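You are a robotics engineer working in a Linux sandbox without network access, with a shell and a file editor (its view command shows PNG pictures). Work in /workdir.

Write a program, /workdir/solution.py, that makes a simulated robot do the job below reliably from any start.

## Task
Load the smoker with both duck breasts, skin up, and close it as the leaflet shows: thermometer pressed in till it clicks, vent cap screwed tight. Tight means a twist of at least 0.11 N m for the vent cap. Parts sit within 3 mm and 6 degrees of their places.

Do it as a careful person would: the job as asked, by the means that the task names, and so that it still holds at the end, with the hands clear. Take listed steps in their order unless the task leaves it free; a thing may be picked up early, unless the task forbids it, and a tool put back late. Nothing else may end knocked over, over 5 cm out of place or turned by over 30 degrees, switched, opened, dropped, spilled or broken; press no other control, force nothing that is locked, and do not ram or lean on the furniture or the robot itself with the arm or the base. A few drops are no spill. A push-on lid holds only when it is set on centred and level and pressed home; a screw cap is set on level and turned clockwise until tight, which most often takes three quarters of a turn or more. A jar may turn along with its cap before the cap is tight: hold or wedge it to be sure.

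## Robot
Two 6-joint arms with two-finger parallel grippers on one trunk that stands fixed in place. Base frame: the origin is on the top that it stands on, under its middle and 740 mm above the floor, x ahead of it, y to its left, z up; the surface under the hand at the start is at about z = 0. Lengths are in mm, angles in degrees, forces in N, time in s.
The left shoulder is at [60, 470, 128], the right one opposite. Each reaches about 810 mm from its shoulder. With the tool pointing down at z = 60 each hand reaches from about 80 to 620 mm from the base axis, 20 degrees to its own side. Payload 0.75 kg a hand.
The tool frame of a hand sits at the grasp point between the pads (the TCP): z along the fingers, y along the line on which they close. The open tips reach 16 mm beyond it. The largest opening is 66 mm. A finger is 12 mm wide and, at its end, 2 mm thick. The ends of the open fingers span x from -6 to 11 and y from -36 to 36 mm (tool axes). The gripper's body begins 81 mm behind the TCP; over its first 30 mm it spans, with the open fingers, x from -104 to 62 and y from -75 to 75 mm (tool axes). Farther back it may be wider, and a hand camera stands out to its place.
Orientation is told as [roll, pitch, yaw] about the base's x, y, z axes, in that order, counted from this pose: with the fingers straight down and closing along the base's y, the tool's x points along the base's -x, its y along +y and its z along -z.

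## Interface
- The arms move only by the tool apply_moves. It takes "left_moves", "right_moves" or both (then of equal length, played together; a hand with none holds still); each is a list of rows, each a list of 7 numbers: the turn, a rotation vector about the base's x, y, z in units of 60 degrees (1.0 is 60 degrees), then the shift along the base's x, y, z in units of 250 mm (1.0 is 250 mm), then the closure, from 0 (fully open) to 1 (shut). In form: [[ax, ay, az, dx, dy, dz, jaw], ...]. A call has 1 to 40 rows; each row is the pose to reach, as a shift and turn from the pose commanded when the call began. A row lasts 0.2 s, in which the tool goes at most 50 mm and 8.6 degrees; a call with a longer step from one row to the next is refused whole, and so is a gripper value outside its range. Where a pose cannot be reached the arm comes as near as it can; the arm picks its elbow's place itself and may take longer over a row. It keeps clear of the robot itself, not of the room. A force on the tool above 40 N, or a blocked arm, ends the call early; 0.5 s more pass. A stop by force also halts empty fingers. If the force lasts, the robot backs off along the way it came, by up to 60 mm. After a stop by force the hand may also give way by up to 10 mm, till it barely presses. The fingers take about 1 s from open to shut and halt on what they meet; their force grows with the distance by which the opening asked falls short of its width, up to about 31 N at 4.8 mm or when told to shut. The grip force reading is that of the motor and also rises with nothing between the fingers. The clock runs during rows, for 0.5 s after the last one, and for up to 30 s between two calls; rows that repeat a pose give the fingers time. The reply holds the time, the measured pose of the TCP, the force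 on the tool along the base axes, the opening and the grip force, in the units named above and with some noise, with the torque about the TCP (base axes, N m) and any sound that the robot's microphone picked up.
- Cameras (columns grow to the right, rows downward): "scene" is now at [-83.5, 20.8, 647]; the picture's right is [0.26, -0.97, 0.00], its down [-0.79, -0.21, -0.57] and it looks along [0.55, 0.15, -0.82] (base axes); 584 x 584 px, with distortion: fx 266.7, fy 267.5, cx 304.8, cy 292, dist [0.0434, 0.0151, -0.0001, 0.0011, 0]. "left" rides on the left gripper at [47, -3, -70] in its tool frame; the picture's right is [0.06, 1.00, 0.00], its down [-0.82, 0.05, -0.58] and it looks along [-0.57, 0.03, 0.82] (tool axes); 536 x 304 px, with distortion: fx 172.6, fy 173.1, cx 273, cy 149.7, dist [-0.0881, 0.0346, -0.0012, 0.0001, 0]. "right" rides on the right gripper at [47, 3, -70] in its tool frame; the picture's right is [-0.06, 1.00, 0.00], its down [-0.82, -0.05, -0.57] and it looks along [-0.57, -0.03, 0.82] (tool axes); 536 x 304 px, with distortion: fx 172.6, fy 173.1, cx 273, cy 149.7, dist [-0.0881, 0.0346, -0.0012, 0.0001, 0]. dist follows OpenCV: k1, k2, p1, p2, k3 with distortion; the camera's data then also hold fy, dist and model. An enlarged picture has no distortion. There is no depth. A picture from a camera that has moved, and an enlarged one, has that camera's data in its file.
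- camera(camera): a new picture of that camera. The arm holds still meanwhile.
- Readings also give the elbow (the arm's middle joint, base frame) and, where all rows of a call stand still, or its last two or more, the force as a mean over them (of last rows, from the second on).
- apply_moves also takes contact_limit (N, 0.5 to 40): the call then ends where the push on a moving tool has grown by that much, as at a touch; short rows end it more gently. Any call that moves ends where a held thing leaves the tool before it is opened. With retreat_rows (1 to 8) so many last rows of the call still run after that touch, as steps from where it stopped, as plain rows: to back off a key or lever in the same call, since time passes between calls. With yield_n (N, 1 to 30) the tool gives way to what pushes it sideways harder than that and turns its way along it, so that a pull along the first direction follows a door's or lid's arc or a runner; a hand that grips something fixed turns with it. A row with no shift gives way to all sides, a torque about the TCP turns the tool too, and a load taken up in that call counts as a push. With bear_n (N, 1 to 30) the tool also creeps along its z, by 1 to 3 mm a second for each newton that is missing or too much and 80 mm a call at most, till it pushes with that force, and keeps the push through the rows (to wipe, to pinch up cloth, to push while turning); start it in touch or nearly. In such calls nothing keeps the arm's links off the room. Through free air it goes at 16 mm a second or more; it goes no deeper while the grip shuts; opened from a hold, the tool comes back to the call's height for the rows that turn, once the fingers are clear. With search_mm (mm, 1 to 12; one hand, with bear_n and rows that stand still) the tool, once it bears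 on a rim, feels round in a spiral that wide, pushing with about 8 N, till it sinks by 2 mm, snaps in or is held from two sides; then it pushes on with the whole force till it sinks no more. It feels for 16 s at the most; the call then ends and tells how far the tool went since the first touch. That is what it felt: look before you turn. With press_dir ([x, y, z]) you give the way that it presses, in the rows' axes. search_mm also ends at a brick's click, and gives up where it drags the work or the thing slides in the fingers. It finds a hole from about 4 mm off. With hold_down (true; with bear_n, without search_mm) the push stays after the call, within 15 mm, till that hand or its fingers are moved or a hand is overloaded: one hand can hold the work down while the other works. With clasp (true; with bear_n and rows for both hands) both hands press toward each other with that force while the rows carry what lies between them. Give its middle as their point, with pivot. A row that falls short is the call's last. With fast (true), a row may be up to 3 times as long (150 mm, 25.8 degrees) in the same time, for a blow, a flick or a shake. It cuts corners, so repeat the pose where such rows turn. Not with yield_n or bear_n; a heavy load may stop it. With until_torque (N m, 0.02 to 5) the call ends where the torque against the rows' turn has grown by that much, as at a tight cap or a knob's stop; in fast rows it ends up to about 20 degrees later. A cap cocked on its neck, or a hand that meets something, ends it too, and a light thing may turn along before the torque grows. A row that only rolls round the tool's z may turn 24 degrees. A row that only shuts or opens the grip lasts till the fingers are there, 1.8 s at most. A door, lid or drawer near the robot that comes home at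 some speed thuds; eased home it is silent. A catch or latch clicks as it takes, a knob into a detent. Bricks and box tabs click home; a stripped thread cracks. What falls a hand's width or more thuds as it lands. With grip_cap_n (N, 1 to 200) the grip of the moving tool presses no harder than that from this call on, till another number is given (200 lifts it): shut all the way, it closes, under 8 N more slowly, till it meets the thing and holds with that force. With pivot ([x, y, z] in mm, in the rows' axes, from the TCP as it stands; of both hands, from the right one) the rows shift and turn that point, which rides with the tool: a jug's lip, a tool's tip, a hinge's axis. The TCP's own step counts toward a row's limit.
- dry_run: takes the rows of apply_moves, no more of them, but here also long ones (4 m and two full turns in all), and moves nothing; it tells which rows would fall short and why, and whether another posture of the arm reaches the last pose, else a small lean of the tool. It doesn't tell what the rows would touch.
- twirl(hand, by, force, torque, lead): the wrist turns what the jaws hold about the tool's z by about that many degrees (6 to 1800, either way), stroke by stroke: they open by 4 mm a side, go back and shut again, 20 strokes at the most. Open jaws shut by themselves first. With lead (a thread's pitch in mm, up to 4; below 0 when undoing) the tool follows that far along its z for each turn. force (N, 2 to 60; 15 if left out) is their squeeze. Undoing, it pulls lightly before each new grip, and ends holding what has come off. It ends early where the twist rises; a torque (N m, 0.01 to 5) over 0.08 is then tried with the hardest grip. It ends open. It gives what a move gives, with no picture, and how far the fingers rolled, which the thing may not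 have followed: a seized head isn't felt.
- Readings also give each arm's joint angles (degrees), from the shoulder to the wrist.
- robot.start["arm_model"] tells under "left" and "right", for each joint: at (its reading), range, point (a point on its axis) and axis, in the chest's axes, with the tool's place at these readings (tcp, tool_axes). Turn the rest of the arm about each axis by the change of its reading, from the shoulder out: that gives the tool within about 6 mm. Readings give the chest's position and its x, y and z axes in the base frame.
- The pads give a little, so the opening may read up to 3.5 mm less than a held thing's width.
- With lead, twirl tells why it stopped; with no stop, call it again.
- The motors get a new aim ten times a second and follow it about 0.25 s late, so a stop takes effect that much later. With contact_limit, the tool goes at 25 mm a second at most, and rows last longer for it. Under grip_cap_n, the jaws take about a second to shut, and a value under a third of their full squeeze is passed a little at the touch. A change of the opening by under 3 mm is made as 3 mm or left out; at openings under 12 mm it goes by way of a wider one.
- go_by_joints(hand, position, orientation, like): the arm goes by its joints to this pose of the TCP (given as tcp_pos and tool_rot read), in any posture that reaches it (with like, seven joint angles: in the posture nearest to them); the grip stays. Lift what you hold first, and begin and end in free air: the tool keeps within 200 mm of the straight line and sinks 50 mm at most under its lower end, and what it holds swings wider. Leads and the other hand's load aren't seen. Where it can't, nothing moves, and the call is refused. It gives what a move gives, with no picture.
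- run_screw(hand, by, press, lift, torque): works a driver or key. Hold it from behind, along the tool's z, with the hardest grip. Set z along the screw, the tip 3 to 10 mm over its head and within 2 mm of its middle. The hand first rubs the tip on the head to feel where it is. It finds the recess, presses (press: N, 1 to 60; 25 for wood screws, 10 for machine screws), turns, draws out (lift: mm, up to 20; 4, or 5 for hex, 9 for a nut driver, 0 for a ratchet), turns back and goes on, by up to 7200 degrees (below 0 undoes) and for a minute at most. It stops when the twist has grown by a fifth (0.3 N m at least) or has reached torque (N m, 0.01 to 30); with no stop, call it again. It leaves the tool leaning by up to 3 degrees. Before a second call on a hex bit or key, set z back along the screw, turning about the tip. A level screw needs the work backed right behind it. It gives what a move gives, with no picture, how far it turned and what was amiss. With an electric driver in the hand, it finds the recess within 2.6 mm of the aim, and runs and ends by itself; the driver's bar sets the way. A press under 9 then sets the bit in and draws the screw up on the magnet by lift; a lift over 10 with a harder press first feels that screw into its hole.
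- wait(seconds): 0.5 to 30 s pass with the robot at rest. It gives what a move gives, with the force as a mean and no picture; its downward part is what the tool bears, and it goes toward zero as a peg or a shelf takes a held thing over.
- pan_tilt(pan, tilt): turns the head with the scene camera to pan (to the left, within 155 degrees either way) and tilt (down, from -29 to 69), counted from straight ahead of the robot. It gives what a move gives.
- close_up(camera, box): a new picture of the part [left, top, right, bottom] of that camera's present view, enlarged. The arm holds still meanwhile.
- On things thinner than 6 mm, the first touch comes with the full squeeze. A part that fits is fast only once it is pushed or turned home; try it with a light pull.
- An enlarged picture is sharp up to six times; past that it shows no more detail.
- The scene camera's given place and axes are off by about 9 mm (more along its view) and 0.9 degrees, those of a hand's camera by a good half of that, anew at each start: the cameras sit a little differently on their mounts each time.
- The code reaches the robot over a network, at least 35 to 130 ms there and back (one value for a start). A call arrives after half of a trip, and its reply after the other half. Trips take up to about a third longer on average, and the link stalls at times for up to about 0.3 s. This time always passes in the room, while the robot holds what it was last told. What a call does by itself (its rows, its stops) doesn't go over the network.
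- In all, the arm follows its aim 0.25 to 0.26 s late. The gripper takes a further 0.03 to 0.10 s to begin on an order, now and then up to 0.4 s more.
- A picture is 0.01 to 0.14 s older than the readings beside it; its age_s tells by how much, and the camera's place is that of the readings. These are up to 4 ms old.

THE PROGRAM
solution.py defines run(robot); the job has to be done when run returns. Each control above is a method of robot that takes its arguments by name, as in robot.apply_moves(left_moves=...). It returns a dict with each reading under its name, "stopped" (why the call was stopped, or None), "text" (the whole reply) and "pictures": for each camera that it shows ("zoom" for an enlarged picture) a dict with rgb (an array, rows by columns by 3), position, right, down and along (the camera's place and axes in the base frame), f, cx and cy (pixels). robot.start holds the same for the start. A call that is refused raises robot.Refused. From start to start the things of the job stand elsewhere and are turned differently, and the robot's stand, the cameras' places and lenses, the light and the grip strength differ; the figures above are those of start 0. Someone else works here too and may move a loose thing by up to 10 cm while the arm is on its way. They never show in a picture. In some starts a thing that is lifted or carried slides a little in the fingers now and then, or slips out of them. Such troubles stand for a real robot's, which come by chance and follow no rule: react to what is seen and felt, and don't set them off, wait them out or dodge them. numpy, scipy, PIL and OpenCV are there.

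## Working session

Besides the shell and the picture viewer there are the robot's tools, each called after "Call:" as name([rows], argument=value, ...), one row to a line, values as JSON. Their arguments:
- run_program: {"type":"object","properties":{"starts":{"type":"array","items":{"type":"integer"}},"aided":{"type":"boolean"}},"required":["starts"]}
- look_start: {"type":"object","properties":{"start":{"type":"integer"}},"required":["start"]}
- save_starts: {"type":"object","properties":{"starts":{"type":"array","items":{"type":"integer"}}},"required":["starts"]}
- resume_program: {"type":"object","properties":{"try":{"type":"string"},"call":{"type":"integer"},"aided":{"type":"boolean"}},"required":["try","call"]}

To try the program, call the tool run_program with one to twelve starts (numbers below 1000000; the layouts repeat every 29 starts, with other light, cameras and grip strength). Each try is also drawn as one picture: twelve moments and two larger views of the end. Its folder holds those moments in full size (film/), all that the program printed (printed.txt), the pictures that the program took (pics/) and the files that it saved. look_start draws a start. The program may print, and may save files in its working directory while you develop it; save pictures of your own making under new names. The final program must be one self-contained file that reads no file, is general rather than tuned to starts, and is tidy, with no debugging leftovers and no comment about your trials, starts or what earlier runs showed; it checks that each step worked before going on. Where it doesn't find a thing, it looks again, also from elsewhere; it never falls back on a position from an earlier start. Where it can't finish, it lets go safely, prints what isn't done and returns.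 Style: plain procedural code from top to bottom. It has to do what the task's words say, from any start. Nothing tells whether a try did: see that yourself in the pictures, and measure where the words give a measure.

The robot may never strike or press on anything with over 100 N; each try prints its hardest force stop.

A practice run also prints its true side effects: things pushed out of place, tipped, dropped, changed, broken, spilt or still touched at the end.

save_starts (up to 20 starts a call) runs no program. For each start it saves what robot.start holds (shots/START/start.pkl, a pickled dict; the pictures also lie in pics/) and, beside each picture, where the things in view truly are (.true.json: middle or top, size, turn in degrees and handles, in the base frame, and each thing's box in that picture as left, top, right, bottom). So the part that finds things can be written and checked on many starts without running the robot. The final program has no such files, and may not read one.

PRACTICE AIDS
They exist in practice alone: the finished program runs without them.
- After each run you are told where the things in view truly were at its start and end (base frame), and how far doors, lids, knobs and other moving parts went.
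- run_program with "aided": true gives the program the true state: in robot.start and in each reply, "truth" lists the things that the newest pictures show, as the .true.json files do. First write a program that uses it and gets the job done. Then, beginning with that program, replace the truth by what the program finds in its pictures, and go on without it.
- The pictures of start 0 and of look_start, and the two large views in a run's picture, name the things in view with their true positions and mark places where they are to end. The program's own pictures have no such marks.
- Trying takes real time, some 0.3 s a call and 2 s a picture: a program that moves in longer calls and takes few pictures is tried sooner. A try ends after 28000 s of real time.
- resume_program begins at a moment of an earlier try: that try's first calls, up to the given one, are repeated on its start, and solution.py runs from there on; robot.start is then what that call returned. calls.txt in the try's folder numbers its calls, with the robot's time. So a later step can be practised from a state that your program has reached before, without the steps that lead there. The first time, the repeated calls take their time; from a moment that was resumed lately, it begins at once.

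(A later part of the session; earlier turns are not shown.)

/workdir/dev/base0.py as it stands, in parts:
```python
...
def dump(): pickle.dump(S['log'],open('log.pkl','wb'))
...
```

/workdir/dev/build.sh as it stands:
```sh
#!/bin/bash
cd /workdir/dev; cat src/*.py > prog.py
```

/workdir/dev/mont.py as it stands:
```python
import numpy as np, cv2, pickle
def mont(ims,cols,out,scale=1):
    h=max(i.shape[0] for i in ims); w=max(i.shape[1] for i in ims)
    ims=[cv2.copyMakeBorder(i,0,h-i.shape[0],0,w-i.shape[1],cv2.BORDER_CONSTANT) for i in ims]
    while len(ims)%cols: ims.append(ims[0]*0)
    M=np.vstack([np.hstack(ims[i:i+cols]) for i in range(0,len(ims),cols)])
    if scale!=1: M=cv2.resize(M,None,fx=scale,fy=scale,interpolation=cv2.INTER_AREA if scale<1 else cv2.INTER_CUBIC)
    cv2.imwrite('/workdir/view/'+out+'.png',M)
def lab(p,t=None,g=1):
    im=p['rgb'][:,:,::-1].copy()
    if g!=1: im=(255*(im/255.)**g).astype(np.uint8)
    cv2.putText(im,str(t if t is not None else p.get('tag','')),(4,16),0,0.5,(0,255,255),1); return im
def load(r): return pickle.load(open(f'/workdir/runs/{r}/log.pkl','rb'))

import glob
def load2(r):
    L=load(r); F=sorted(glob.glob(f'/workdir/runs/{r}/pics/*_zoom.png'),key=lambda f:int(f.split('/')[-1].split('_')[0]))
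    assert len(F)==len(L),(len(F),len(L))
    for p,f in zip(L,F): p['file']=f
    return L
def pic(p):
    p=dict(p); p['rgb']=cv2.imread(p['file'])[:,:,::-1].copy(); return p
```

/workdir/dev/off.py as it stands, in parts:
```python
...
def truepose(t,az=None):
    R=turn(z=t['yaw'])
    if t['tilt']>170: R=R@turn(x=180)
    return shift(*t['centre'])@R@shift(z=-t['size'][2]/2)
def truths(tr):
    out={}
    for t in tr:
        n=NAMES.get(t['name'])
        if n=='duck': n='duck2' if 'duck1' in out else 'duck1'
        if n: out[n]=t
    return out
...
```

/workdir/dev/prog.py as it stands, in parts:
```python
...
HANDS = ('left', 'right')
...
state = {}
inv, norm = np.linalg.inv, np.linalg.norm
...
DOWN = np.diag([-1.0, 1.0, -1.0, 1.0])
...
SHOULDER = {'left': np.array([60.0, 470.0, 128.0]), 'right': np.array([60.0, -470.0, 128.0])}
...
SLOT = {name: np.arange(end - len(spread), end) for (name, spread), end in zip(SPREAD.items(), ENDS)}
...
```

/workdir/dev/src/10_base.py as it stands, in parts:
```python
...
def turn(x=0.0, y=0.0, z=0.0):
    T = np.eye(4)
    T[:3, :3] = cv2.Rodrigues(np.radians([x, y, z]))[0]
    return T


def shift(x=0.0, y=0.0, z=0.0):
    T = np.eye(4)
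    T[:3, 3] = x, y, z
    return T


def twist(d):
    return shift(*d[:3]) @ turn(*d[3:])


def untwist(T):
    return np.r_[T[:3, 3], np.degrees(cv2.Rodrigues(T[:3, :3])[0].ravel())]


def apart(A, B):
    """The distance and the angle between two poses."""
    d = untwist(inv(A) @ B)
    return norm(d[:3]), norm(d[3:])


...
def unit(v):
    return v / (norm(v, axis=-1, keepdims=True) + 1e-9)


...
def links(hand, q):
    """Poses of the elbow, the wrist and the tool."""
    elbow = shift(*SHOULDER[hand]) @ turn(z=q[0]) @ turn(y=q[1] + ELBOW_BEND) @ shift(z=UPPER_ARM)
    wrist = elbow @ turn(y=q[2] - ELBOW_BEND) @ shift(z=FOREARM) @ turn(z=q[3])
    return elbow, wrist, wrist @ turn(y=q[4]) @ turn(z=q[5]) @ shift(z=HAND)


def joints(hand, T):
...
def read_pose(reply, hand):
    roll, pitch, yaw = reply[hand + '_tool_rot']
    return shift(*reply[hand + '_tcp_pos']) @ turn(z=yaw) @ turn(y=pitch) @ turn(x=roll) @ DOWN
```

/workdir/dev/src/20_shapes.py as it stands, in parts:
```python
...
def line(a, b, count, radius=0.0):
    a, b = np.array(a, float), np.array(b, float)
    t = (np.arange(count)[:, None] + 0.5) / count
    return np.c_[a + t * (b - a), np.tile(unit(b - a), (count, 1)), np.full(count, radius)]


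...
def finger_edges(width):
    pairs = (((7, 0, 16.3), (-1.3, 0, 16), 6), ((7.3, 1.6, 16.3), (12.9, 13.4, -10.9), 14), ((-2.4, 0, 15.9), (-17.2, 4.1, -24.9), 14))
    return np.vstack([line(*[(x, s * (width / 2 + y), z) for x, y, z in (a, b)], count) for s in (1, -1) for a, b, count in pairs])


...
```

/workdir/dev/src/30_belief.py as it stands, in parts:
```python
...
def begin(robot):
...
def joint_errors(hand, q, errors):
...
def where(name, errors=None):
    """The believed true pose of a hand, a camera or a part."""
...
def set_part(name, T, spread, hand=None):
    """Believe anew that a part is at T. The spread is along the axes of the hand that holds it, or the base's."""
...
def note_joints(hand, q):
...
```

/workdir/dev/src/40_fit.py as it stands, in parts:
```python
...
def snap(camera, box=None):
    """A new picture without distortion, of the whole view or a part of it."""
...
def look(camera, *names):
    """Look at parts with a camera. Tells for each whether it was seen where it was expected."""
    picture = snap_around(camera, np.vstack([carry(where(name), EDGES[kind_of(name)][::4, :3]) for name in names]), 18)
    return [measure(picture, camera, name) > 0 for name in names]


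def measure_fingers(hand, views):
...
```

View /workdir/view/a.png

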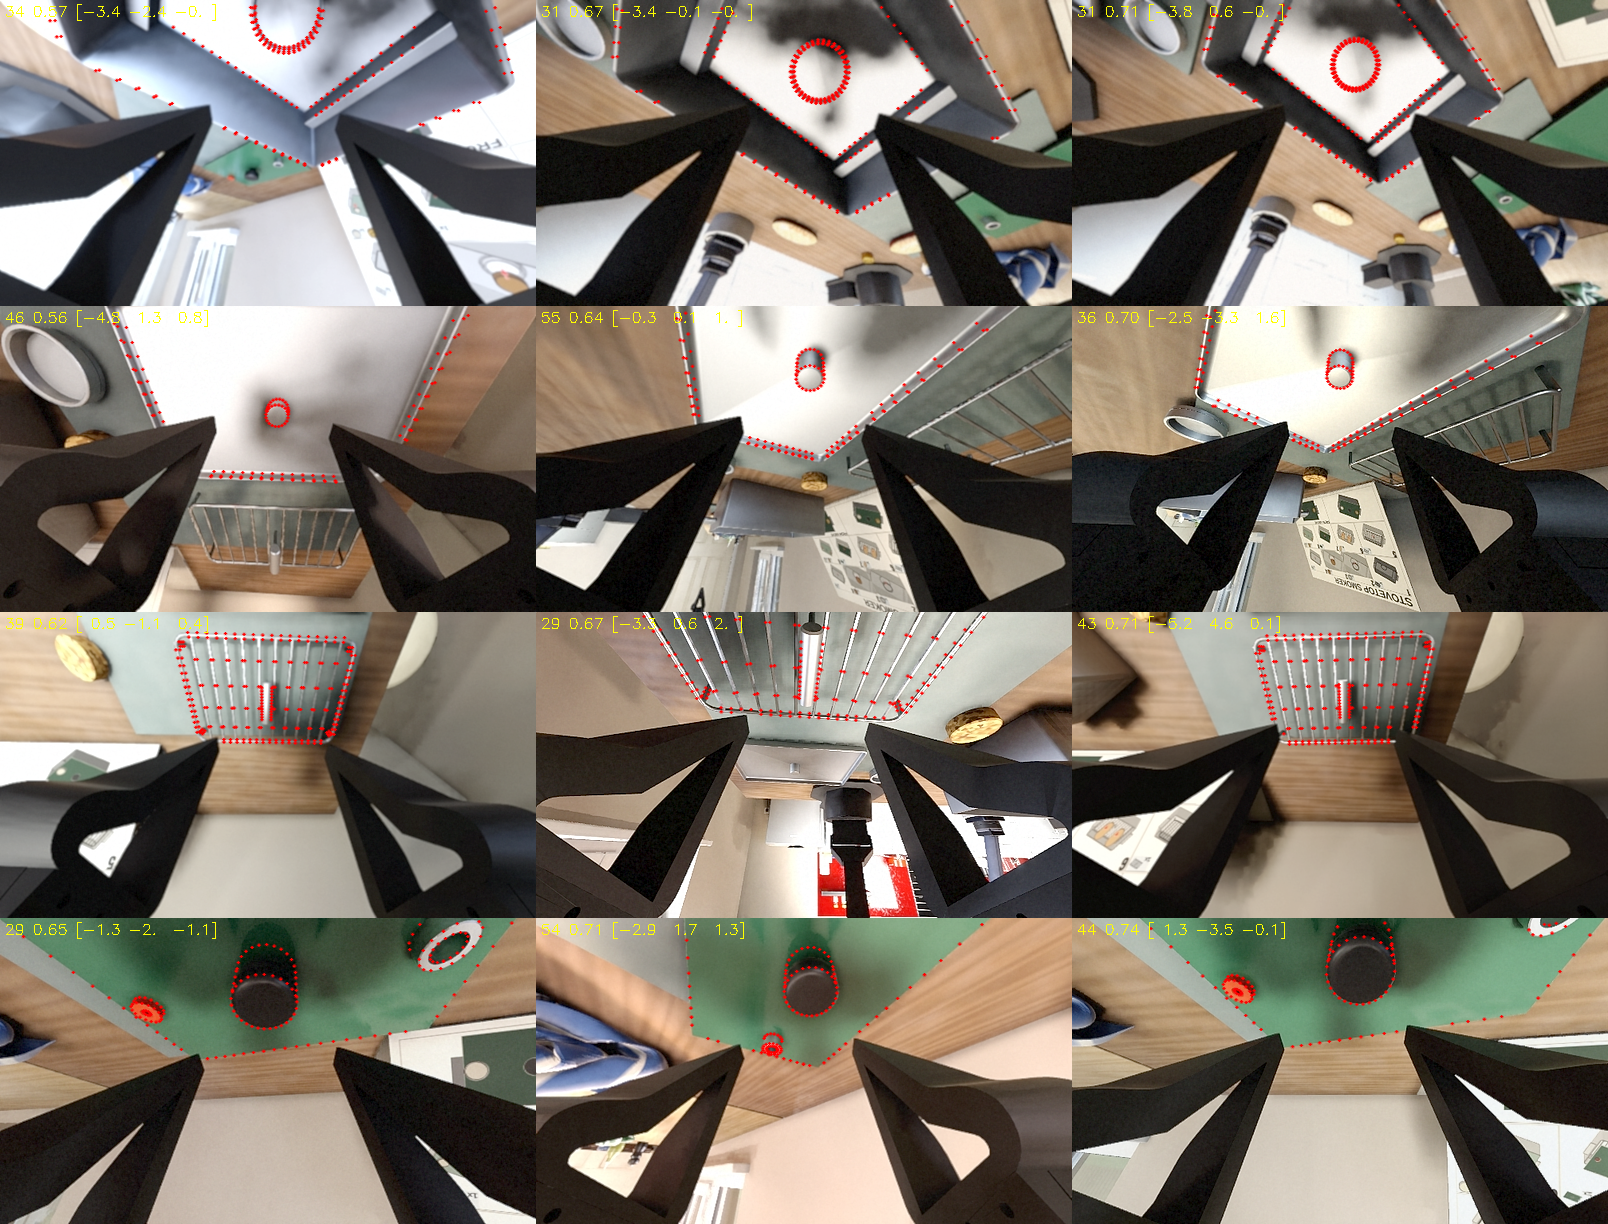

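```bash
cd /workdir/dev; cat > src/50_move.py <<'E'
# ---------------------------------------------------------------- moving
# A joint rests short of its command by a bias and, against its last motion, by its friction. Both are learnt.

FRICTION = np.array([0.2, 0.8, 0.35, 0.2, 0.3, 0.25])
SMALLEST_STEP = np.array([0.03, 0.04, 0.04, 0.08, 0.08, 0.1])


def begin_motion():
    state['drive'] = {hand: dict(command=state['q'][hand].copy(), jaw=0.0, sense=np.zeros(6), lag=np.c_[np.zeros(6), FRICTION],
                                 cover=np.tile(np.diag([0.3, 0.03]), (6, 1, 1))) for hand in HANDS}


def note_reply(reply):
    state['reply'] = reply
    for hand in HANDS:
        note_joints(hand, joints(hand, read_pose(reply, hand)))


def send(hand, aims, step=40.0, **options):
    """Command these joint angles in turn, in rows of at most so many mm. Tells whether all rows were played."""
    drive, rows = state['drive'][hand], []
    for a, b in zip([drive['command']] + aims, aims):
        for count in itertools.count(1):
            between = [a + (b - a) * i / count for i in range(count + 1)]
            tools = [links(hand, q)[2] for q in between]
            if all((np.array(apart(A, B)) <= [step, 8.2]).all() for A, B in zip(tools, tools[1:])):
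                break
        rows += between[1:]
    for first in range(0, len(rows), 36):
        origin, moves = links(hand, drive['command'])[2], []
        for q in rows[first:first + 36]:
            T = links(hand, q)[2]
            moves.append([*(untwist(T @ inv(origin))[3:] / 60).tolist(), *((T - origin)[:3, 3] / 250).tolist(), drive['jaw']])
            if abs(moves[-1][0]) + abs(moves[-1][1]) + abs(moves[-1][2]) > 2.5:
                pass
        note_reply(state['robot'].apply_moves(**{hand + '_moves': moves}, **options))
        drive['command'] = q
        if state['reply']['stopped']:
            forget_command(hand)
            return False
    return True


def forget_command(hand):
    drive = state['drive'][hand]
    drive['command'] = state['q'][hand].copy()
    drive['sense'] = np.zeros(6)
    drive['cover'][:, 0, 0] += 0.3


def reading_for(hand, T):
    """The joint readings at which the tool is truly at T."""
    q = joints(hand, shift(*-state['errors'][SLOT[hand]][16:]) @ T)
    return q - joint_errors(hand, q, state['errors'])


def move(hand, path, step=40.0, free=True, **options):
    """Take the tool through these true poses. In free air the joints' lag is learnt on the way."""
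    drive, begun = state['drive'][hand], state['q'][hand]
    aims, last, aim, sense = [], begun, drive['command'], drive['sense']
    for T in path:
        q = reading_for(hand, T)
        going = abs(q - last) > SMALLEST_STEP
        turning = going & (np.sign(q - last) != sense)
        sense = np.where(going, np.sign(q - last), sense)
        lag = drive['lag'][:, 0] + sense * drive['lag'][:, 1]
        if not aims and turning.any():
            aims.append(np.where(turning, last + lag, aim))
        aim, last = np.where(going, q + lag, aim), np.where(going, q, last)
        aims.append(aim)
    drive['sense'] = sense
    done = send(hand, aims, step, **options)
    if done and free:
        for j in np.flatnonzero(last != begun):
            h, travel = np.array([1, sense[j]]), min(abs(last[j] - begun[j]), 40)
            cover = drive['cover'][j] + np.diag([0.04 + 0.006 * travel, 0.02 + 0.002 * travel]) ** 2
            gain = cover @ h / (h @ cover @ h + 0.04 ** 2)
            drive['lag'][j] += gain * (drive['command'][j] - state['q'][hand][j] - h @ drive['lag'][j])
            drive['cover'][j] = cover - np.outer(gain, h @ cover)
        drive['lag'][:, 1] = np.clip(drive['lag'][:, 1], 0.3 * FRICTION, 2.5 * FRICTION)
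    return done


def straight(A, B, spacing=10.0):
    """Poses along the straight way from A to B."""
    change = untwist(inv(A) @ B)
    count = int(max(norm(change[:3]) / spacing, norm(change[3:]) / 6)) + 1
    return [A @ twist(change * i / count) for i in range(1, count + 1)]


def set_jaw(hand, width, **options):
    drive = state['drive'][hand]
    drive['jaw'] = float(np.clip(1 - width / 66, 0, 1))
    send(hand, [drive['command']] * 2, **options)


E
./build.sh
cat > exp1.py <<'E'
from off import *
def dn(x,y,z,yaw=0,tilt=0): return shift(x,y,z)@turn(z=yaw)@turn(y=-tilt)@DOWN
def run(robot):
    begin(robot); begin_motion(); rng=np.random.default_rng(0); f=open('log.txt','w')
    def pr(*a): print(*a,file=f,flush=True)
    for h in HANDS: move(h,[dn(260,480 if h=='left' else -480,290)])
    h='left'; V=[]
    for w in(26,66):
        set_jaw(h,w); V+=[(snap(h,b),finger_edges(state['reply'][h+'_width'])) for b in(None,[170,90,375,207])]
    pr(measure_fingers(h,V))
    set_part('pan',truepose(truths(robot.start['truth'])['pan']),[1,1,.3,.15,.15,1]); pr(look('scene','pan'))
    c=where('pan')[:3,3]
    for yaw in(-100,30,-40):
        move(h,[dn(c[0],c[1]+20,190,yaw)]); pr(look(h,'pan'))
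    G=dn(c[0],c[1],140,-40); log=[]
    def step(T,tag,**k):
        q0=state['q'][h]; want=reading_for(h,T); move(h,straight(where(h),T),**k); e1=(inv(T)@where(h))
        got=state['q'][h]; look(h,'pan'); e2=inv(T)@where(h)
        log.append(dict(tag=tag,q0=q0,want=want,got=got,q=state['q'][h],true=joints(h,where(h)),e1=untwist(e1),e2=untwist(e2),lag=state['drive'][h]['lag'].copy(),cmd=state['drive'][h]['command']))
    for i in range(3): step(G,'settle')
    side=unit(np.cross([0,0,1],c-SHOULDER[h]))
    for a in [1,2,3,4,5,6,5,4,3,2,1,0,-1,-2,-3,-4,-5,-6,-4,-2,0,2,4,6]: step(shift(*(side*a*1.5))@G,'side')
    for i in range(12): step(shift(*rng.uniform(-3,3,3))@G,'rnd')
    for i in range(3):
        for z in(0,0,0,-45,-90): step(shift(z=z)@G,f'z{z}',step=10)
    pickle.dump(log,open('log.pkl','wb'))
E
cat > ../solution.py <<'E'
import sys; sys.path.insert(0,'/workdir/dev')
from exp1 import run
E
```

```text
(no output)
```

Call:
run_program(starts=[21,18], aided=true)

```text
start 21: the program ran to its end; ended at 101 s after 123 calls; force stops 0; side effects: none; picture: runs/010_start21/film.png
truly, at the start (base frame, mm): smoker pan middle [308.0, 120.0, 47.0], turned -90.0 degrees; steel cup middle [448.0, 320.0, 17.0], turned 14.0 degrees; oak chip puck middle [279.0, 306.0, 19.0], turned 97.0 degrees; drip tray middle [295.0, 510.0, 20.0], turned -90.0 degrees; wire rack middle [460.0, 510.0, 37.0], turned -90.0 degrees; duck breast middle [264.0, -167.0, 22.0], turned -86.0 degrees; duck breast middle [263.0, -257.0, 22.0], turned -94.0 degrees; smoker lid middle [495.0, -243.0, 29.0], turned -22.0 degrees; dial thermometer middle [126.0, -311.0, 25.0], turned 37.0 degrees; vent cap middle [215.0, -69.0, 18.0], turned 23.0 degrees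; rack board middle [373.0, 465.0, 5.0], turned -90.0 degrees; duck board middle [357.0, -213.0, 22.0], turned -91.0 degrees; smoker leaflet middle [649.0, 123.0, 133.0], turned -90.0 degrees
truly, at the end (base frame, mm): smoker pan middle [308.0, 120.0, 47.0], turned -90.0 degrees; steel cup middle [448.0, 320.0, 17.0], turned 14.0 degrees; oak chip puck middle [279.0, 306.0, 19.0], turned 97.0 degrees; drip tray middle [295.0, 510.0, 20.0], turned -90.0 degrees; wire rack middle [460.0, 510.0, 37.0], turned -90.0 degrees; duck breast middle [264.0, -167.0, 22.0], turned -86.0 degrees; duck breast middle [263.0, -257.0, 22.0], turned -94.0 degrees; smoker lid middle [495.0, -243.0, 29.0], turned -22.0 degrees; dial thermometer middle [126.0, -311.0, 25.0], turned 37.0 degrees; vent cap middle [215.0, -69.0, 18.0], turned 23.0 degrees; blue tea towel middle [324.0, -489.0, 27.0], its own corners [[218.0, -420.0, 1.0], [353.0, -493.0, 1.0], [464.0, -475.0, 4.0], [229.0, -460.0, 38.0]], 15% lying open; smoker leaflet middle [649.0, 123.0, 133.0], turned -90.0 degrees; duck board middle [357.0, -213.0, 22.0], turned -91.0 degrees; rack board middle [373.0, 465.0, 5.0], turned -90.0 degrees

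start 18: the program ran to its end; ended at 103 s after 123 calls; force stops 0; side effects: none; picture: runs/010_start18/film.png
truly, at the start (base frame, mm): smoker pan middle [357.0, 118.0, 47.0], turned -92.0 degrees; steel cup middle [280.0, 331.0, 17.0], turned -6.0 degrees; oak chip puck middle [397.0, 336.0, 19.0], turned -121.0 degrees; drip tray middle [264.0, 529.0, 20.0], turned 115.0 degrees; wire rack middle [456.0, 528.0, 37.0], turned -88.0 degrees; duck breast middle [280.0, -165.0, 22.0], turned -85.0 degrees; duck breast middle [280.0, -255.0, 22.0], turned -93.0 degrees; smoker lid middle [443.0, -190.0, 29.0], turned -90.0 degrees; dial thermometer middle [283.0, -333.0, 22.0], turned 99.0 degrees; vent cap middle [171.0, -50.0, 9.0], turned -36.0 degrees; duck board middle [373.0, -210.0, 22.0], turned -90.0 degrees; smoker leaflet middle [650.0, 147.0, 133.0], turned -89.0 degrees; rack board middle [370.0, 480.0, 5.0], turned -88.0 degrees
truly, at the end (base frame, mm): smoker pan middle [357.0, 118.0, 47.0], turned -92.0 degrees; steel cup middle [280.0, 331.0, 17.0], turned -6.0 degrees; oak chip puck middle [397.0, 336.0, 19.0], turned -121.0 degrees; drip tray middle [264.0, 529.0, 20.0], turned 115.0 degrees; wire rack middle [456.0, 528.0, 37.0], turned -88.0 degrees; duck breast middle [280.0, -165.0, 22.0], turned -85.0 degrees; duck breast middle [280.0, -255.0, 22.0], turned -93.0 degrees; smoker lid middle [443.0, -190.0, 29.0], turned -90.0 degrees; dial thermometer middle [283.0, -333.0, 22.0], turned 99.0 degrees; vent cap middle [171.0, -50.0, 9.0], turned -36.0 degrees; blue tea towel middle [324.0, -489.0, 27.0], its own corners [[218.0, -419.0, 1.0], [353.0, -493.0, 1.0], [464.0, -475.0, 4.0], [230.0, -460.0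, 38.0]], 15% lying open; smoker leaflet middle [650.0, 147.0, 133.0], turned -89.0 degrees; duck board middle [373.0, -210.0, 22.0], turned -90.0 degrees; rack board middle [370.0, 480.0, 5.0], turned -88.0 degrees
```

```bash
cd /workdir/dev; cat > a1.py <<'E'
from off import *
np.set_printoptions(precision=2,floatmode='fixed',sign=' ')
for r in sys.argv[1:]:
    L=pickle.load(open(f'../runs/{r}/log.pkl','rb')); m=np.mean([l['true']-l['q'] for l in L],0)
    for l in L:
        print(l['tag'][:4].ljust(4),'got-want',l['got']-l['want'],'hid',l['true']-l['q']-m,'e',np.round(l['e2'][:3],1), 'creep',round(abs(l['q']-l['got']).max(),2))
    print(L[-1]['lag'].T)
E
python a1.py 010_start21; python a1.py 010_start18 | tail -29
```

```text
sett got-want [ 0.27 -0.10  0.36 -0.48 -0.55  0.35] hid [-0.32  0.14 -0.23  0.37  0.18 -0.51] e [ 0.40  0.40  2.20] creep 0.23
sett got-want [ 0.02 -0.06  0.75 -0.13 -0.31  0.19] hid [-0.29  0.10 -0.17  0.33  0.14 -0.44] e [ 3.00  0.50  3.80] creep 0.19
sett got-want [ 0.05 -0.04  0.09 -0.19  0.32  0.18] hid [-0.25  0.08 -0.11  0.29  0.09 -0.36] e [ 2.00  0.20  0.30] creep 0.09
side got-want [ 0.13  0.12 -0.19  0.03 -0.13 -0.07] hid [-0.25  0.07 -0.09  0.23  0.07 -0.32] e [-1.10  0.50 -0.10] creep 0.14
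side got-want [-0.05  0.15 -0.27  0.16 -0.06  0.03] hid [-0.21  0.06 -0.10  0.23  0.04 -0.28] e [-1.00  0.10 -0.30] creep 0.27
side got-want [-0.05  0.18 -0.32  0.08  0.20  0.06] hid [-0.17  0.05 -0.10  0.21  0.05 -0.24] e [-0.10 -0.20 -0.40] creep 0.28
side got-want [-0.09  0.17 -0.34  0.05  0.23  0.03] hid [-0.14  0.04 -0.10  0.18  0.04 -0.20] e [ 0.00 -0.70 -0.50] creep 0.29
side got-want [ 0.07  0.10  0.11 -0.37  0.14  0.20] hid [-0.14  0.04 -0.09  0.16  0.06 -0.18] e [ 1.60 -0.10  1.60] creep 0.2
side got-want [-0.04  0.10  0.14  0.03  0.13 -0.20] hid [-0.12  0.03 -0.09  0.14  0.04 -0.15] e [ 1.60  0.30  1.60] creep 0.18
side got-want [ 0.06  0.12 -0.24 -0.01  0.16 -0.08] hid [-0.10  0.03 -0.09  0.12  0.05 -0.11] e [ 0.00  0.10 -0.20] creep 0.17
side got-want [-0.01  0.21 -0.10  0.00 -0.14 -0.15] hid [-0.08  0.03 -0.09  0.10  0.04 -0.08] e [-0.20 -0.40  1.20] creep 0.28
side got-want [ 0.05 -0.11 -0.03  0.13 -0.07  0.08] hid [-0.04  0.04 -0.06  0.06  0.04 -0.07] e [ 0.10  0.60 -1.10] creep 0.12
side got-want [-0.12 -0.04 -0.11  0.17  0.11 -0.02] hid [-0.02  0.04 -0.06  0.08  0.02 -0.05] e [ 0.70 -0.70 -0.00] creep 0.24
side got-want [-0.12  0.04 -0.05  0.17  0.04 -0.02] hid [-0.04  0.03 -0.04  0.06  0.00 -0.02] e [ 0.50 -0.40  0.10] creep 0.14
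side got-want [-0.28  0.07 -0.07  0.16  0.04 -0.04] hid [-0.06  0.02 -0.02  0.05  0.04 -0.03] e [ 0.80 -1.70  0.40] creep 0.11
side got-want [ 0.15  0.03  0.00 -0.17  0.07  0.08] hid [-0.04  0.02 -0.03  0.03  0.00 -0.02] e [ 0.70  0.90  0.40] creep 0.11
side got-want [ 0.19  0.15 -0.13 -0.21  0.16  0.02] hid [-0.03  0.01 -0.02  0.02  0.01 -0.01] e [ 0.30  0.40  0.50] creep 0.17
side got-want [-0.01  0.12 -0.09  0.25 -0.33 -0.21] hid [-0.01  0.01  0.01  0.02  0.01 -0.01] e [-1.10  0.20  0.50] creep 0.11
side got-want [ 0.00 -0.22 -0.03 -0.52 -0.34  0.29] hid [-0.01  0.01  0.02  0.03 -0.01 -0.01] e [-0.30 -2.20 -1.70] creep 0.16
side got-want [ 0.05 -0.08  0.03  0.05  0.12  0.30] hid [-0.01 -0.01  0.03  0.01 -0.03  0.00] e [ 1.00  0.60 -0.40] creep 0.17
side got-want [-0.03 -0.04  0.04  0.10  0.18  0.21] hid [ 0.00 -0.01  0.04  0.01 -0.05  0.01] e [ 1.10  0.40  0.10] creep 0.15
side got-want [ 0.05  0.08 -0.00  0.07  0.18  0.20] hid [-0.01 -0.02  0.06  0.00 -0.04  0.01] e [ 0.90  1.00  0.50] creep 0.17
side got-want [-0.14  0.02  0.05  0.28  0.16 -0.24] hid [-0.01 -0.01  0.06 -0.02 -0.09  0.02] e [ 1.40  0.30  0.40] creep 0.22
side got-want [ 0.06  0.08  0.05  0.17  0.32 -0.00] hid [ 0.03 -0.03  0.04 -0.01 -0.04  0.01] e [ 1.40  1.40  0.90] creep 0.16
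side got-want [-0.08  0.06  0.00  0.03 -0.26 -0.18] hid [ 0.03 -0.03  0.05 -0.02 -0.04  0.04] e [-0.50 -0.70  0.70] creep 0.11
side got-want [ 0.11  0.12  0.01 -0.11 -0.27 -0.03] hid [ 0.02 -0.03  0.03 -0.04 -0.02  0.05] e [-0.50  0.30  0.80] creep 0.2
side got-want [-0.12  0.06  0.08  0.22 -0.01 -0.31] hid [ 0.03 -0.03  0.03 -0.03 -0.04  0.07] e [ 0.80  0.20  0.80] creep 0.16
rnd  got-want [-0.01  0.09  0.01 -0.03  0.30 -0.03] hid [ 0.02 -0.03  0.04 -0.05 -0.02  0.04] e [ 1.20 -0.20  0.80] creep 0.31
rnd  got-want [-0.01  0.20 -0.09 -0.05  0.33 -0.03] hid [ 0.06 -0.04  0.03 -0.04 -0.03  0.05] e [ 1.60  0.10  1.00] creep 0.27
rnd  got-want [ 0.11  0.00  0.14 -0.10  0.04  0.06] hid [ 0.04 -0.03  0.02 -0.05 -0.04  0.04] e [ 1.10  0.30  1.20] creep 0.25
rnd  got-want [-0.01 -0.10 -0.15 -0.07 -0.21  0.31] hid [ 0.04 -0.01  0.02 -0.06 -0.07  0.05] e [-0.60 -0.50 -1.50] creep 0.33
rnd  got-want [ 0.06 -0.26  0.54 -0.11 -0.11  0.05] hid [ 0.07 -0.00  0.02 -0.06 -0.02  0.05] e [ 2.70  0.70  0.60] creep 0.13
rnd  got-want [ 0.06  0.18 -0.19 -0.06  0.04  0.08] hid [ 0.06 -0.02  0.03 -0.07  0.01  0.06] e [-0.30 -0.00  0.60] creep 0.22
rnd  got-want [-0.07  0.09 -0.05 -0.14 -0.11  0.07] hid [ 0.06 -0.04  0.03 -0.08  0.03  0.06] e [-0.10 -1.20  0.40] creep 0.15
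rnd  got-want [ 0.07 -0.12 -0.17  0.01  0.08 -0.30] hid [ 0.05 -0.02  0.03 -0.09 -0.05  0.06] e [-0.10  0.50 -1.60] creep 0.2
rnd  got-want [ 0.03 -0.03  0.19  0.07 -0.04  0.27] hid [ 0.05 -0.04  0.02 -0.10 -0.01  0.06] e [ 1.10  0.90  0.90] creep 0.22
rnd  got-want [-0.05  0.20 -0.49  0.09  0.32  0.08] hid [ 0.09 -0.03  0.02 -0.08 -0.03  0.09] e [-0.90  0.00 -0.90] creep 0.15
rnd  got-want [ 0.03  0.07  0.25  0.23 -0.24 -0.43] hid [ 0.07 -0.03  0.04 -0.09 -0.02  0.10] e [ 0.80  0.80  2.20] creep 0.26
rnd  got-want [ 0.08 -0.07  0.17 -0.13  0.12 -0.24] hid [ 0.08 -0.02  0.04 -0.07 -0.06  0.10] e [ 2.10  0.50 -0.10] creep 0.22
z0   got-want [-0.14 -0.02  0.09  0.29  0.11  0.14] hid [ 0.07 -0.02  0.04 -0.09 -0.05  0.10] e [ 1.10  0.30  0.40] creep 0.11
z0   got-want [-0.10 -0.00 -0.07  0.08  0.22  0.15] hid [ 0.08 -0.02  0.04 -0.09 -0.02  0.11] e [ 0.90 -0.60 -0.30] creep 0.11
z0   got-want [-0.03  0.05 -0.20  0.08 -0.09  0.00] hid [ 0.10 -0.02  0.04 -0.09 -0.07  0.13] e [-0.70 -0.20 -0.80] creep 0.23
z-45 got-want [ 0.13 -0.46  0.42  0.01 -0.31 -0.27] hid [ 0.08 -0.05  0.10 -0.11 -0.01  0.13] e [ 1.70  1.00 -0.80] creep 0.21
z-90 got-want [ 0.02 -0.08 -0.02 -0.09  0.20 -0.22] hid [ 0.12 -0.01  0.08 -0.14  0.01  0.15] e [ 1.20 -0.00  0.10] creep 0.26
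z0   got-want [-0.04  0.10  0.13 -0.14 -0.12  0.23] hid [ 0.12 -0.01  0.03 -0.09 -0.03  0.12] e [ 0.40 -0.90  0.80] creep 0.09
z0   got-want [ 0.08  0.11 -0.13 -0.10  0.03  0.23] hid [ 0.10 -0.02  0.03 -0.10 -0.01  0.14] e [-0.20  0.00  0.10] creep 0.18
z0   got-want [ 0.10  0.04 -0.20 -0.18  0.07  0.10] hid [ 0.10 -0.03  0.03 -0.11  0.00  0.15] e [-0.20  0.00 -0.50] creep 0.2
z-45 got-want [-0.10  0.21 -0.25  0.22  0.14 -0.66] hid [ 0.09 -0.06  0.10 -0.15 -0.01  0.13] e [ 0.30 -0.20  0.80] creep 0.25
z-90 got-want [-0.06 -0.37  0.52  0.27 -0.18  0.08] hid [ 0.12  0.00  0.07 -0.14 -0.01  0.13] e [ 2.10  1.10  0.40] creep 0.17
z0   got-want [-0.05  0.09 -0.01 -0.39  0.16  0.08] hid [ 0.11  0.00  0.03 -0.14 -0.02  0.15] e [ 1.10 -1.50 -0.00] creep 0.12
z0   got-want [ 0.07  0.31 -0.28  0.06 -0.35 -0.01] hid [ 0.11 -0.01  0.01 -0.13 -0.03  0.16] e [-2.50  0.20  0.90] creep 0.2
z0   got-want [ 0.07 -0.04 -0.19 -0.00  0.16  0.04] hid [ 0.12 -0.02  0.02 -0.11 -0.00  0.17] e [ 0.70  0.40 -1.00] creep 0.25
z-45 got-want [-0.10 -0.27  0.35  0.00 -0.05 -0.09] hid [ 0.11 -0.05  0.07 -0.13 -0.01  0.18] e [ 2.50 -0.30  0.10] creep 0.27
z-90 got-want [-0.05 -0.08 -0.02  0.03  0.11 -0.05] hid [ 0.12 -0.02  0.07 -0.14  0.02  0.18] e [ 0.90 -0.30 -0.20] creep 0.19
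[[-0.01  0.07 -0.68  0.14  0.22 -0.15]
 [ 0.11  1.03  0.23  0.08  0.10  0.16]]
rnd  got-want [-0.06  0.11 -0.02  0.06  0.15 -0.46] hid [ 0.00  0.01 -0.04  0.00  0.02  0.01] e [ 0.30 -0.70  1.20] creep 0.21
rnd  got-want [ 0.02  0.09 -0.38 -0.05 -0.10 -0.33] hid [-0.01  0.01 -0.04 -0.01  0.02  0.01] e [-2.00 -0.10 -0.90] creep 0.1
rnd  got-want [ 0.10  0.02  0.15 -0.24  0.05  0.09] hid [ 0.03  0.00 -0.04  0.01  0.02 -0.00] e [ 0.70  0.60  1.10] creep 0.16
rnd  got-want [-0.08  0.28 -0.29  0.10  0.15  0.13] hid [ 0.02  0.01 -0.04  0.01  0.01  0.00] e [-0.80 -0.30  1.30] creep 0.15
rnd  got-want [-0.00 -0.05  0.12 -0.08 -0.15  0.22] hid [ 0.03  0.03 -0.01  0.02 -0.01  0.02] e [-0.30 -0.30  0.60] creep 0.12
rnd  got-want [-0.03  0.06 -0.07 -0.05 -0.26 -0.28] hid [ 0.01  0.02 -0.02 -0.02 -0.02  0.02] e [-1.10 -0.60  0.10] creep 0.1
rnd  got-want [-0.18  0.05 -0.13  0.10 -0.08 -0.33] hid [ 0.01  0.02 -0.04 -0.00 -0.02  0.03] e [-0.80 -1.00 -0.20] creep 0.08
rnd  got-want [ 0.17 -0.24  0.25 -0.12  0.08  0.05] hid [-0.00  0.02 -0.04 -0.00  0.03  0.03] e [ 1.40  1.60 -0.50] creep 0.05
rnd  got-want [ 0.05 -0.29  0.25 -0.03  0.29 -0.10] hid [ 0.01  0.03 -0.03 -0.01 -0.00  0.03] e [ 1.80  1.00 -0.80] creep 0.09
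rnd  got-want [-0.03 -0.19  0.43  0.09 -0.19 -0.28] hid [ 0.02  0.01 -0.03 -0.00  0.07  0.03] e [ 1.00  0.60  0.80] creep 0.06
rnd  got-want [ 0.29  0.06  0.11 -0.03  0.12  0.25] hid [ 0.02 -0.00 -0.04 -0.01  0.07  0.04] e [ 0.10  2.30  1.70] creep 0.14
rnd  got-want [-0.17  0.04  0.06  0.11 -0.23 -0.02] hid [ 0.01  0.02 -0.05 -0.01  0.01  0.05] e [-0.50 -1.00  0.90] creep 0.13
z0   got-want [-0.05  0.05  0.07  0.02 -0.39  0.14] hid [ 0.00  0.02 -0.06 -0.01  0.01  0.06] e [-1.30  0.10  1.20] creep 0.11
z0   got-want [-0.06 -0.14 -0.06 -0.00  0.11  0.14] hid [ 0.01  0.02 -0.05 -0.02  0.03  0.05] e [ 0.10 -0.00 -1.10] creep 0.1
z0   got-want [-0.08 -0.09 -0.15  0.00  0.07  0.09] hid [ 0.03  0.02 -0.06 -0.02  0.02  0.06] e [-0.50 -0.60 -0.90] creep 0.07
z-45 got-want [-0.09  0.27 -0.44 -0.07  0.18 -0.01] hid [ 0.00  0.01  0.05 -0.03  0.07  0.06] e [-0.70 -0.80  0.80] creep 0.07
z-90 got-want [ 0.11 -0.01 -0.21 -0.03  0.39  0.07] hid [ 0.02 -0.04  0.10 -0.02  0.11  0.06] e [ 0.30  1.00 -0.30] creep 0.14
z0   got-want [ 0.05 -0.27  0.41 -0.10 -0.14 -0.15] hid [ 0.01 -0.01  0.04 -0.04 -0.04  0.06] e [ 0.50  0.30 -0.30] creep 0.1
z0   got-want [-0.02 -0.32  0.25 -0.01 -0.20 -0.14] hid [ 0.03 -0.01  0.03 -0.03 -0.04  0.06] e [ 0.10  0.40 -1.00] creep 0.1
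z0   got-want [-0.02  0.08  0.03 -0.03 -0.09  0.15] hid [ 0.02 -0.01  0.03 -0.04 -0.04  0.06] e [-0.30  0.00  1.10] creep 0.08
z-45 got-want [-0.03  0.20  0.10 -0.10 -0.18  0.56] hid [ 0.01 -0.01  0.09 -0.02  0.03  0.07] e [ 0.30 -0.30  3.00] creep 0.08
z-90 got-want [-0.20 -0.05  0.58  0.00 -0.67 -0.03] hid [-0.01 -0.07  0.09 -0.00  0.08  0.05] e [ 1.20 -0.90  2.40] creep 0.17
z0   got-want [-0.09  0.26 -0.27  0.01  0.03 -0.50] hid [-0.00 -0.03  0.05 -0.00 -0.04  0.03] e [-1.80 -0.50  1.00] creep 0.12
z0   got-want [-0.03  0.15 -0.45 -0.03  0.52 -0.07] hid [ 0.00 -0.03  0.04 -0.01 -0.06  0.03] e [-0.30 -0.10 -0.90] creep 0.15
z0   got-want [ 0.04  0.10 -0.44 -0.04  0.52  0.00] hid [ 0.01 -0.04  0.04 -0.01 -0.06  0.04] e [-0.20  0.50 -1.00] creep 0.16
z-45 got-want [ 0.21 -0.09  0.12 -0.08  0.15  0.39] hid [-0.00 -0.04  0.09  0.00  0.00  0.04] e [ 1.20  1.60  1.20] creep 0.19
z-90 got-want [-0.12 -0.22  0.64  0.01 -0.52  0.13] hid [-0.02 -0.09  0.14  0.01  0.08  0.03] e [ 1.60 -0.40  1.80] creep 0.13
[[-0.29 -0.25 -1.09  0.86  0.26 -0.46]
 [ 0.20  1.34  0.57  0.10  0.33  0.31]]
```

```bash
cd /workdir/dev; cat > a2.py <<'E'
from off import *
import matplotlib; matplotlib.use('Agg'); import matplotlib.pyplot as plt
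L=pickle.load(open(f'../runs/{sys.argv[1]}/log.pkl','rb'))[2:42]
fig,ax=plt.subplots(6,1,figsize=(13,12))
for j in range(6):
    m=np.mean([l['q'][j] for l in L]); mc=np.mean([l['cmd'][j] for l in L])
    ax[j].plot([l['cmd'][j]-mc for l in L],'k.-'); ax[j].plot([l['got'][j]-m for l in L],'b.'); ax[j].plot([l['q'][j]-m for l in L],'r.-'); ax[j].plot([l['want'][j]-m for l in L],'g+'); ax[j].grid()
plt.tight_layout(); plt.savefig('../view/a.png',dpi=90)
E
python a2.py 010_start21; head -c 1500 ../runs/010_start21/calls.txt | tail -c 700
```

```text
moves
41 39.2 s close_up
42 40.4 s apply_moves
43 40.5 s close_up
44 41.5 s apply_moves
45 41.6 s close_up
46 42.9 s apply_moves
47 43.0 s close_up
48 44.2 s apply_moves
49 44.3 s close_up
50 45.3 s apply_moves
51 45.4 s close_up
52 46.6 s apply_moves
53 46.8 s close_up
54 48.0 s apply_moves
55 48.1 s close_up
56 49.1 s apply_moves
57 49.2 s close_up
58 50.4 s apply_moves
59 50.5 s close_up
60 51.5 s apply_moves
61 51.6 s close_up
62 52.8 s apply_moves
63 52.9 s close_up
64 54.2 s apply_moves
65 54.3 s close_up
66 55.5 s apply_moves
67 55.6 s close_up
68 56.8 s apply_moves
69 56.9 s close_up
70 58.2 s apply_moves
71 58.4 s close_up
72 59.6 s apply_moves
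73 59.7 s close_up
74 60.9 s apply_movTraceback (most recent call last):
  File "/workdir/dev/a2.py", line 2, in <module>
    import matplotlib; matplotlib.use('Agg'); import matplotlib.pyplot as plt
    ^^^^^^^^^^^^^^^^^
ModuleNotFoundError: No module named 'matplotlib'
```

View /workdir/view/a.png

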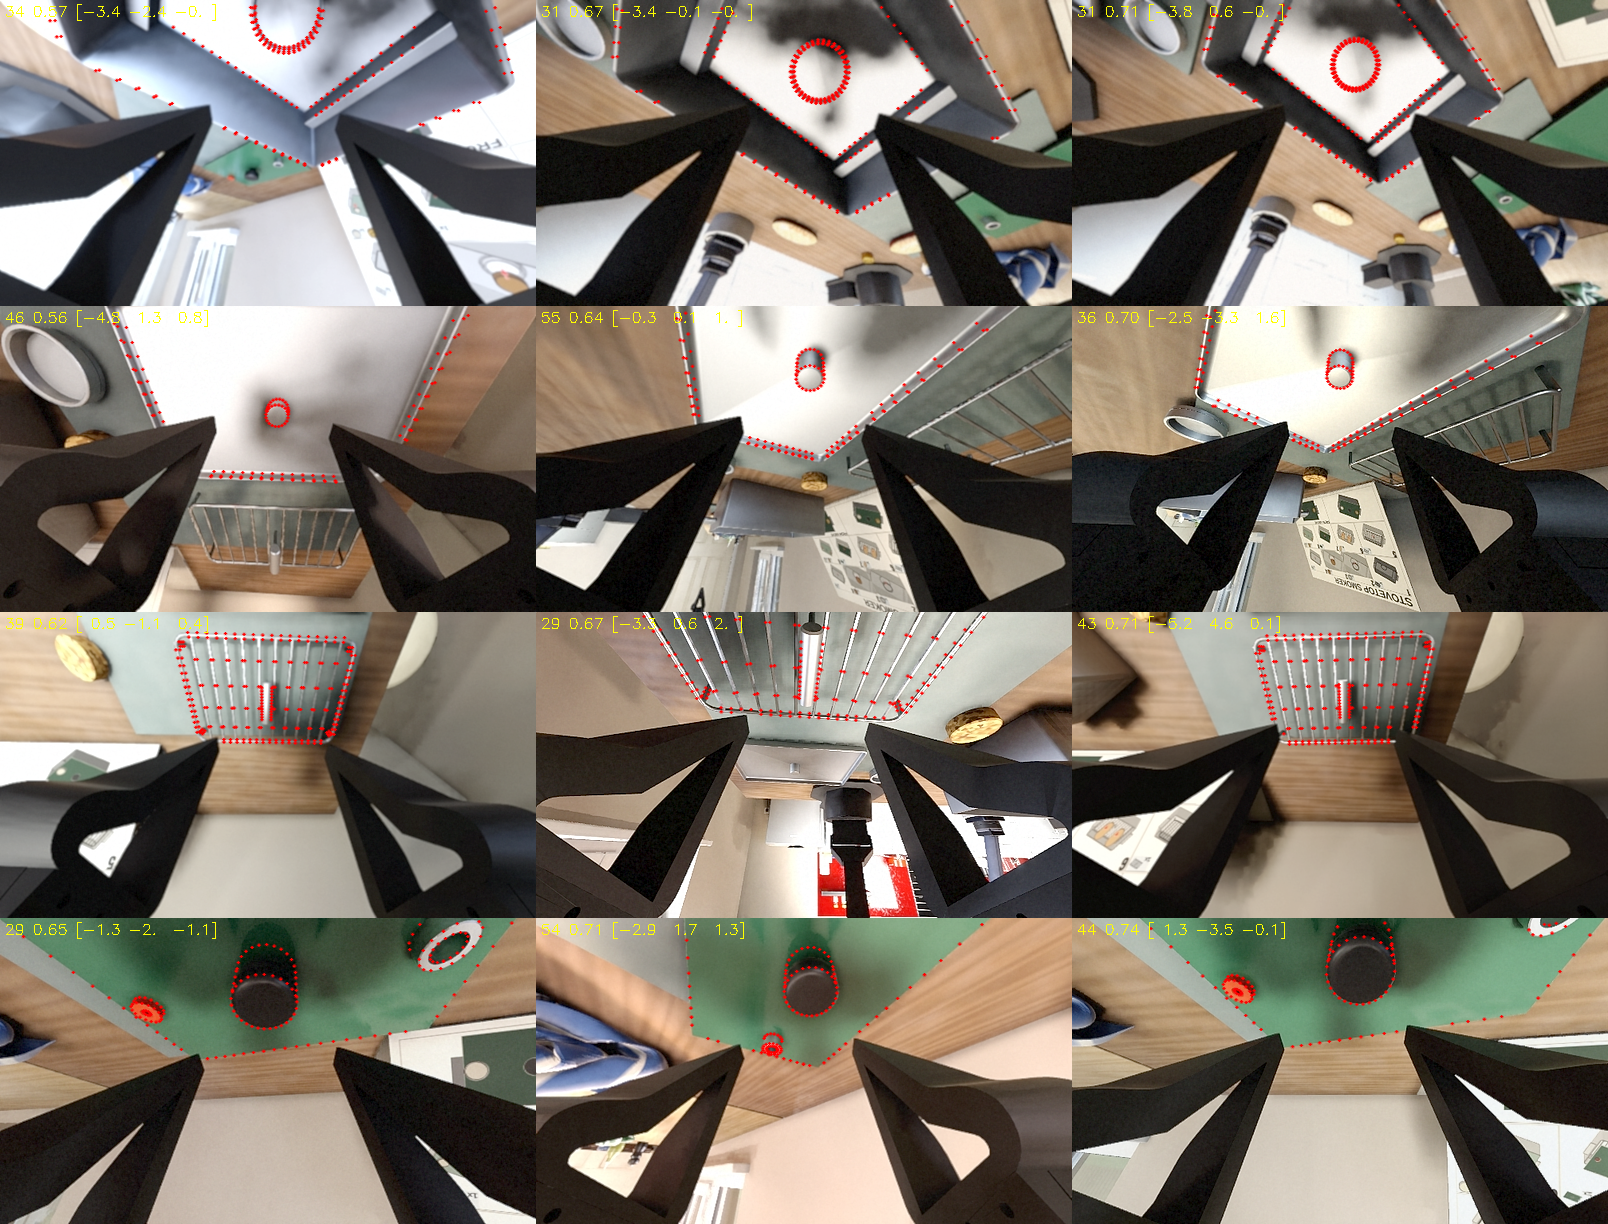

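```bash
cd /workdir/dev; cat >> off.py <<'E'
def plot(panels,out='a',W=1200,H=170,grid=0.5):
    ims=[]
    for series in panels:
        im=np.full((H,W,3),255,np.uint8); al=np.concatenate([np.ravel(s) for s in series]); lo,hi=np.nanmin(al),np.nanmax(al); lo-=.05*(hi-lo)+1e-6; hi+=.05*(hi-lo)
        Y=lambda v:int(H-(v-lo)/(hi-lo)*H)
        for g in np.arange(np.ceil(lo/grid)*grid,hi,grid): cv2.line(im,(0,Y(g)),(W,Y(g)),(220,220,220)); cv2.putText(im,f'{g:.1f}',(0,Y(g)),0,.35,(0,0,0))
        for s,c in zip(series,[(0,0,0),(0,0,255),(255,0,0),(0,160,0),(200,0,200),(0,150,200)]):
            pts=np.array([(30+(W-40)*i//max(len(s)-1,1),Y(v)) for i,v in enumerate(s)]); cv2.polylines(im,[pts],False,c,1,cv2.LINE_AA)
            for q in pts: cv2.circle(im,tuple(q),2,c,-1)
        im[-1]=0; ims.append(im)
    cv2.imwrite(f'/workdir/view/{out}.png',np.vstack(ims))
E
cat > a2.py <<'E'
from off import *
L=pickle.load(open(f'../runs/{sys.argv[1]}/log.pkl','rb'))[2:42]
A={k:np.array([l[k] for l in L]) for k in('cmd','q','got','want')}
plot([[A['cmd'][:,j]-A['cmd'][:,j].mean(),*[A[k][:,j]-A['q'][:,j].mean() for k in('q','got','want')]] for j in range(6)])
E
python a2.py 010_start21
```

```text
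(no output)
```

View /workdir/view/a.png

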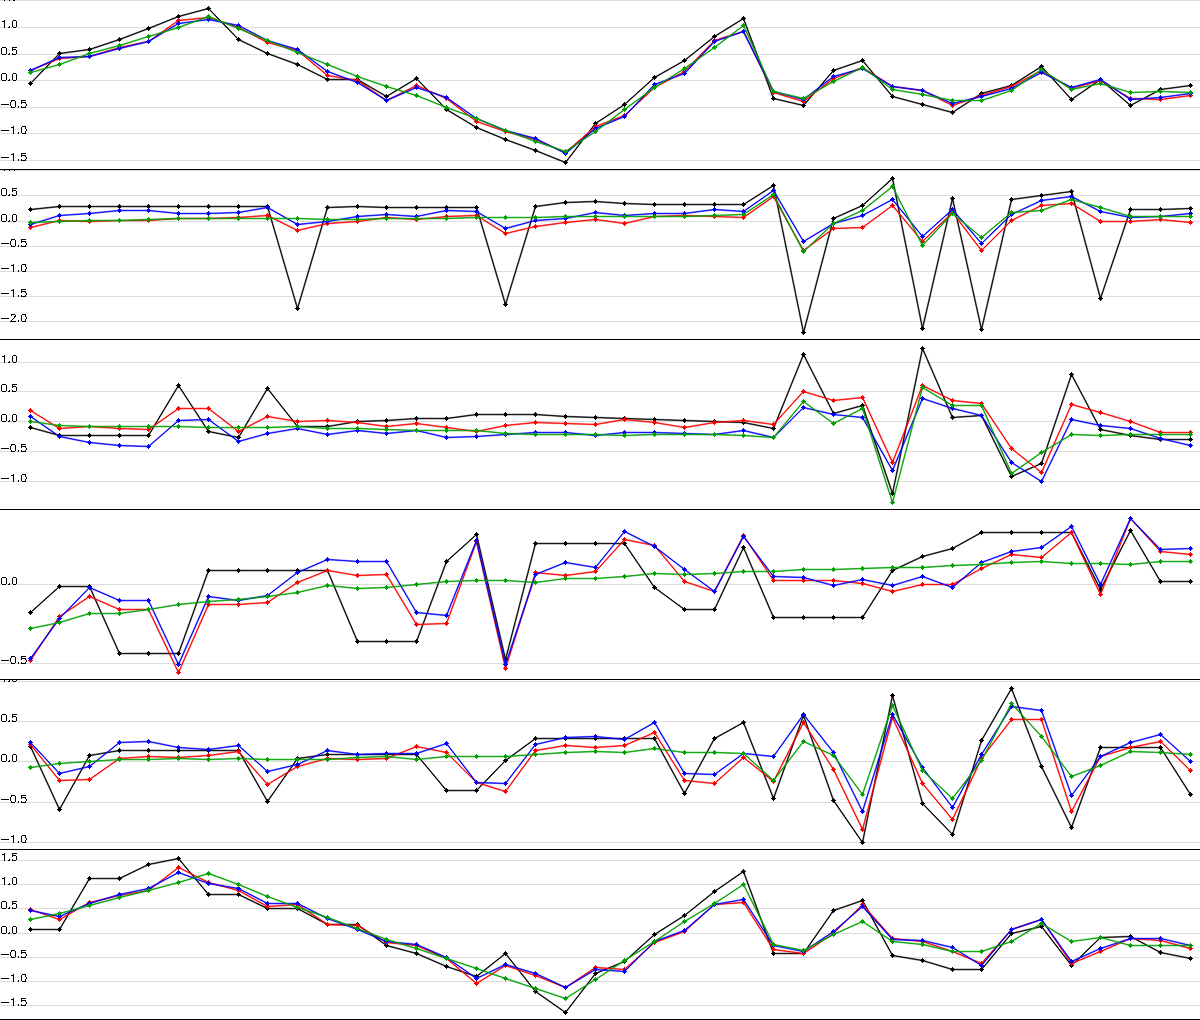

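```bash
cd /workdir/dev; cat > exp1.py <<'E'
from off import *
def dn(x,y,z,yaw=0,tilt=0): return shift(x,y,z)@turn(z=yaw)@turn(y=-tilt)@DOWN
def run(robot):
    begin(robot); begin_motion(); h='left'
    move(h,[dn(330,100,160,-40)]); q=state['drive'][h]['command']; log=[]
    for a in [*range(0,18),*range(18,-14,-1),*range(-14,12)]:
        c=q+a*np.array([.06,.13,.1,.08,.08,.08]); send(h,[c]); log.append((c,state['q'][h],np.array(state['reply']['left_joint angles'])[[0,1,3,4,5,6]],state['reply']['left_wrist_force']))
    pickle.dump(log,open('log.pkl','wb'))
E
```

```text
(no output)
```

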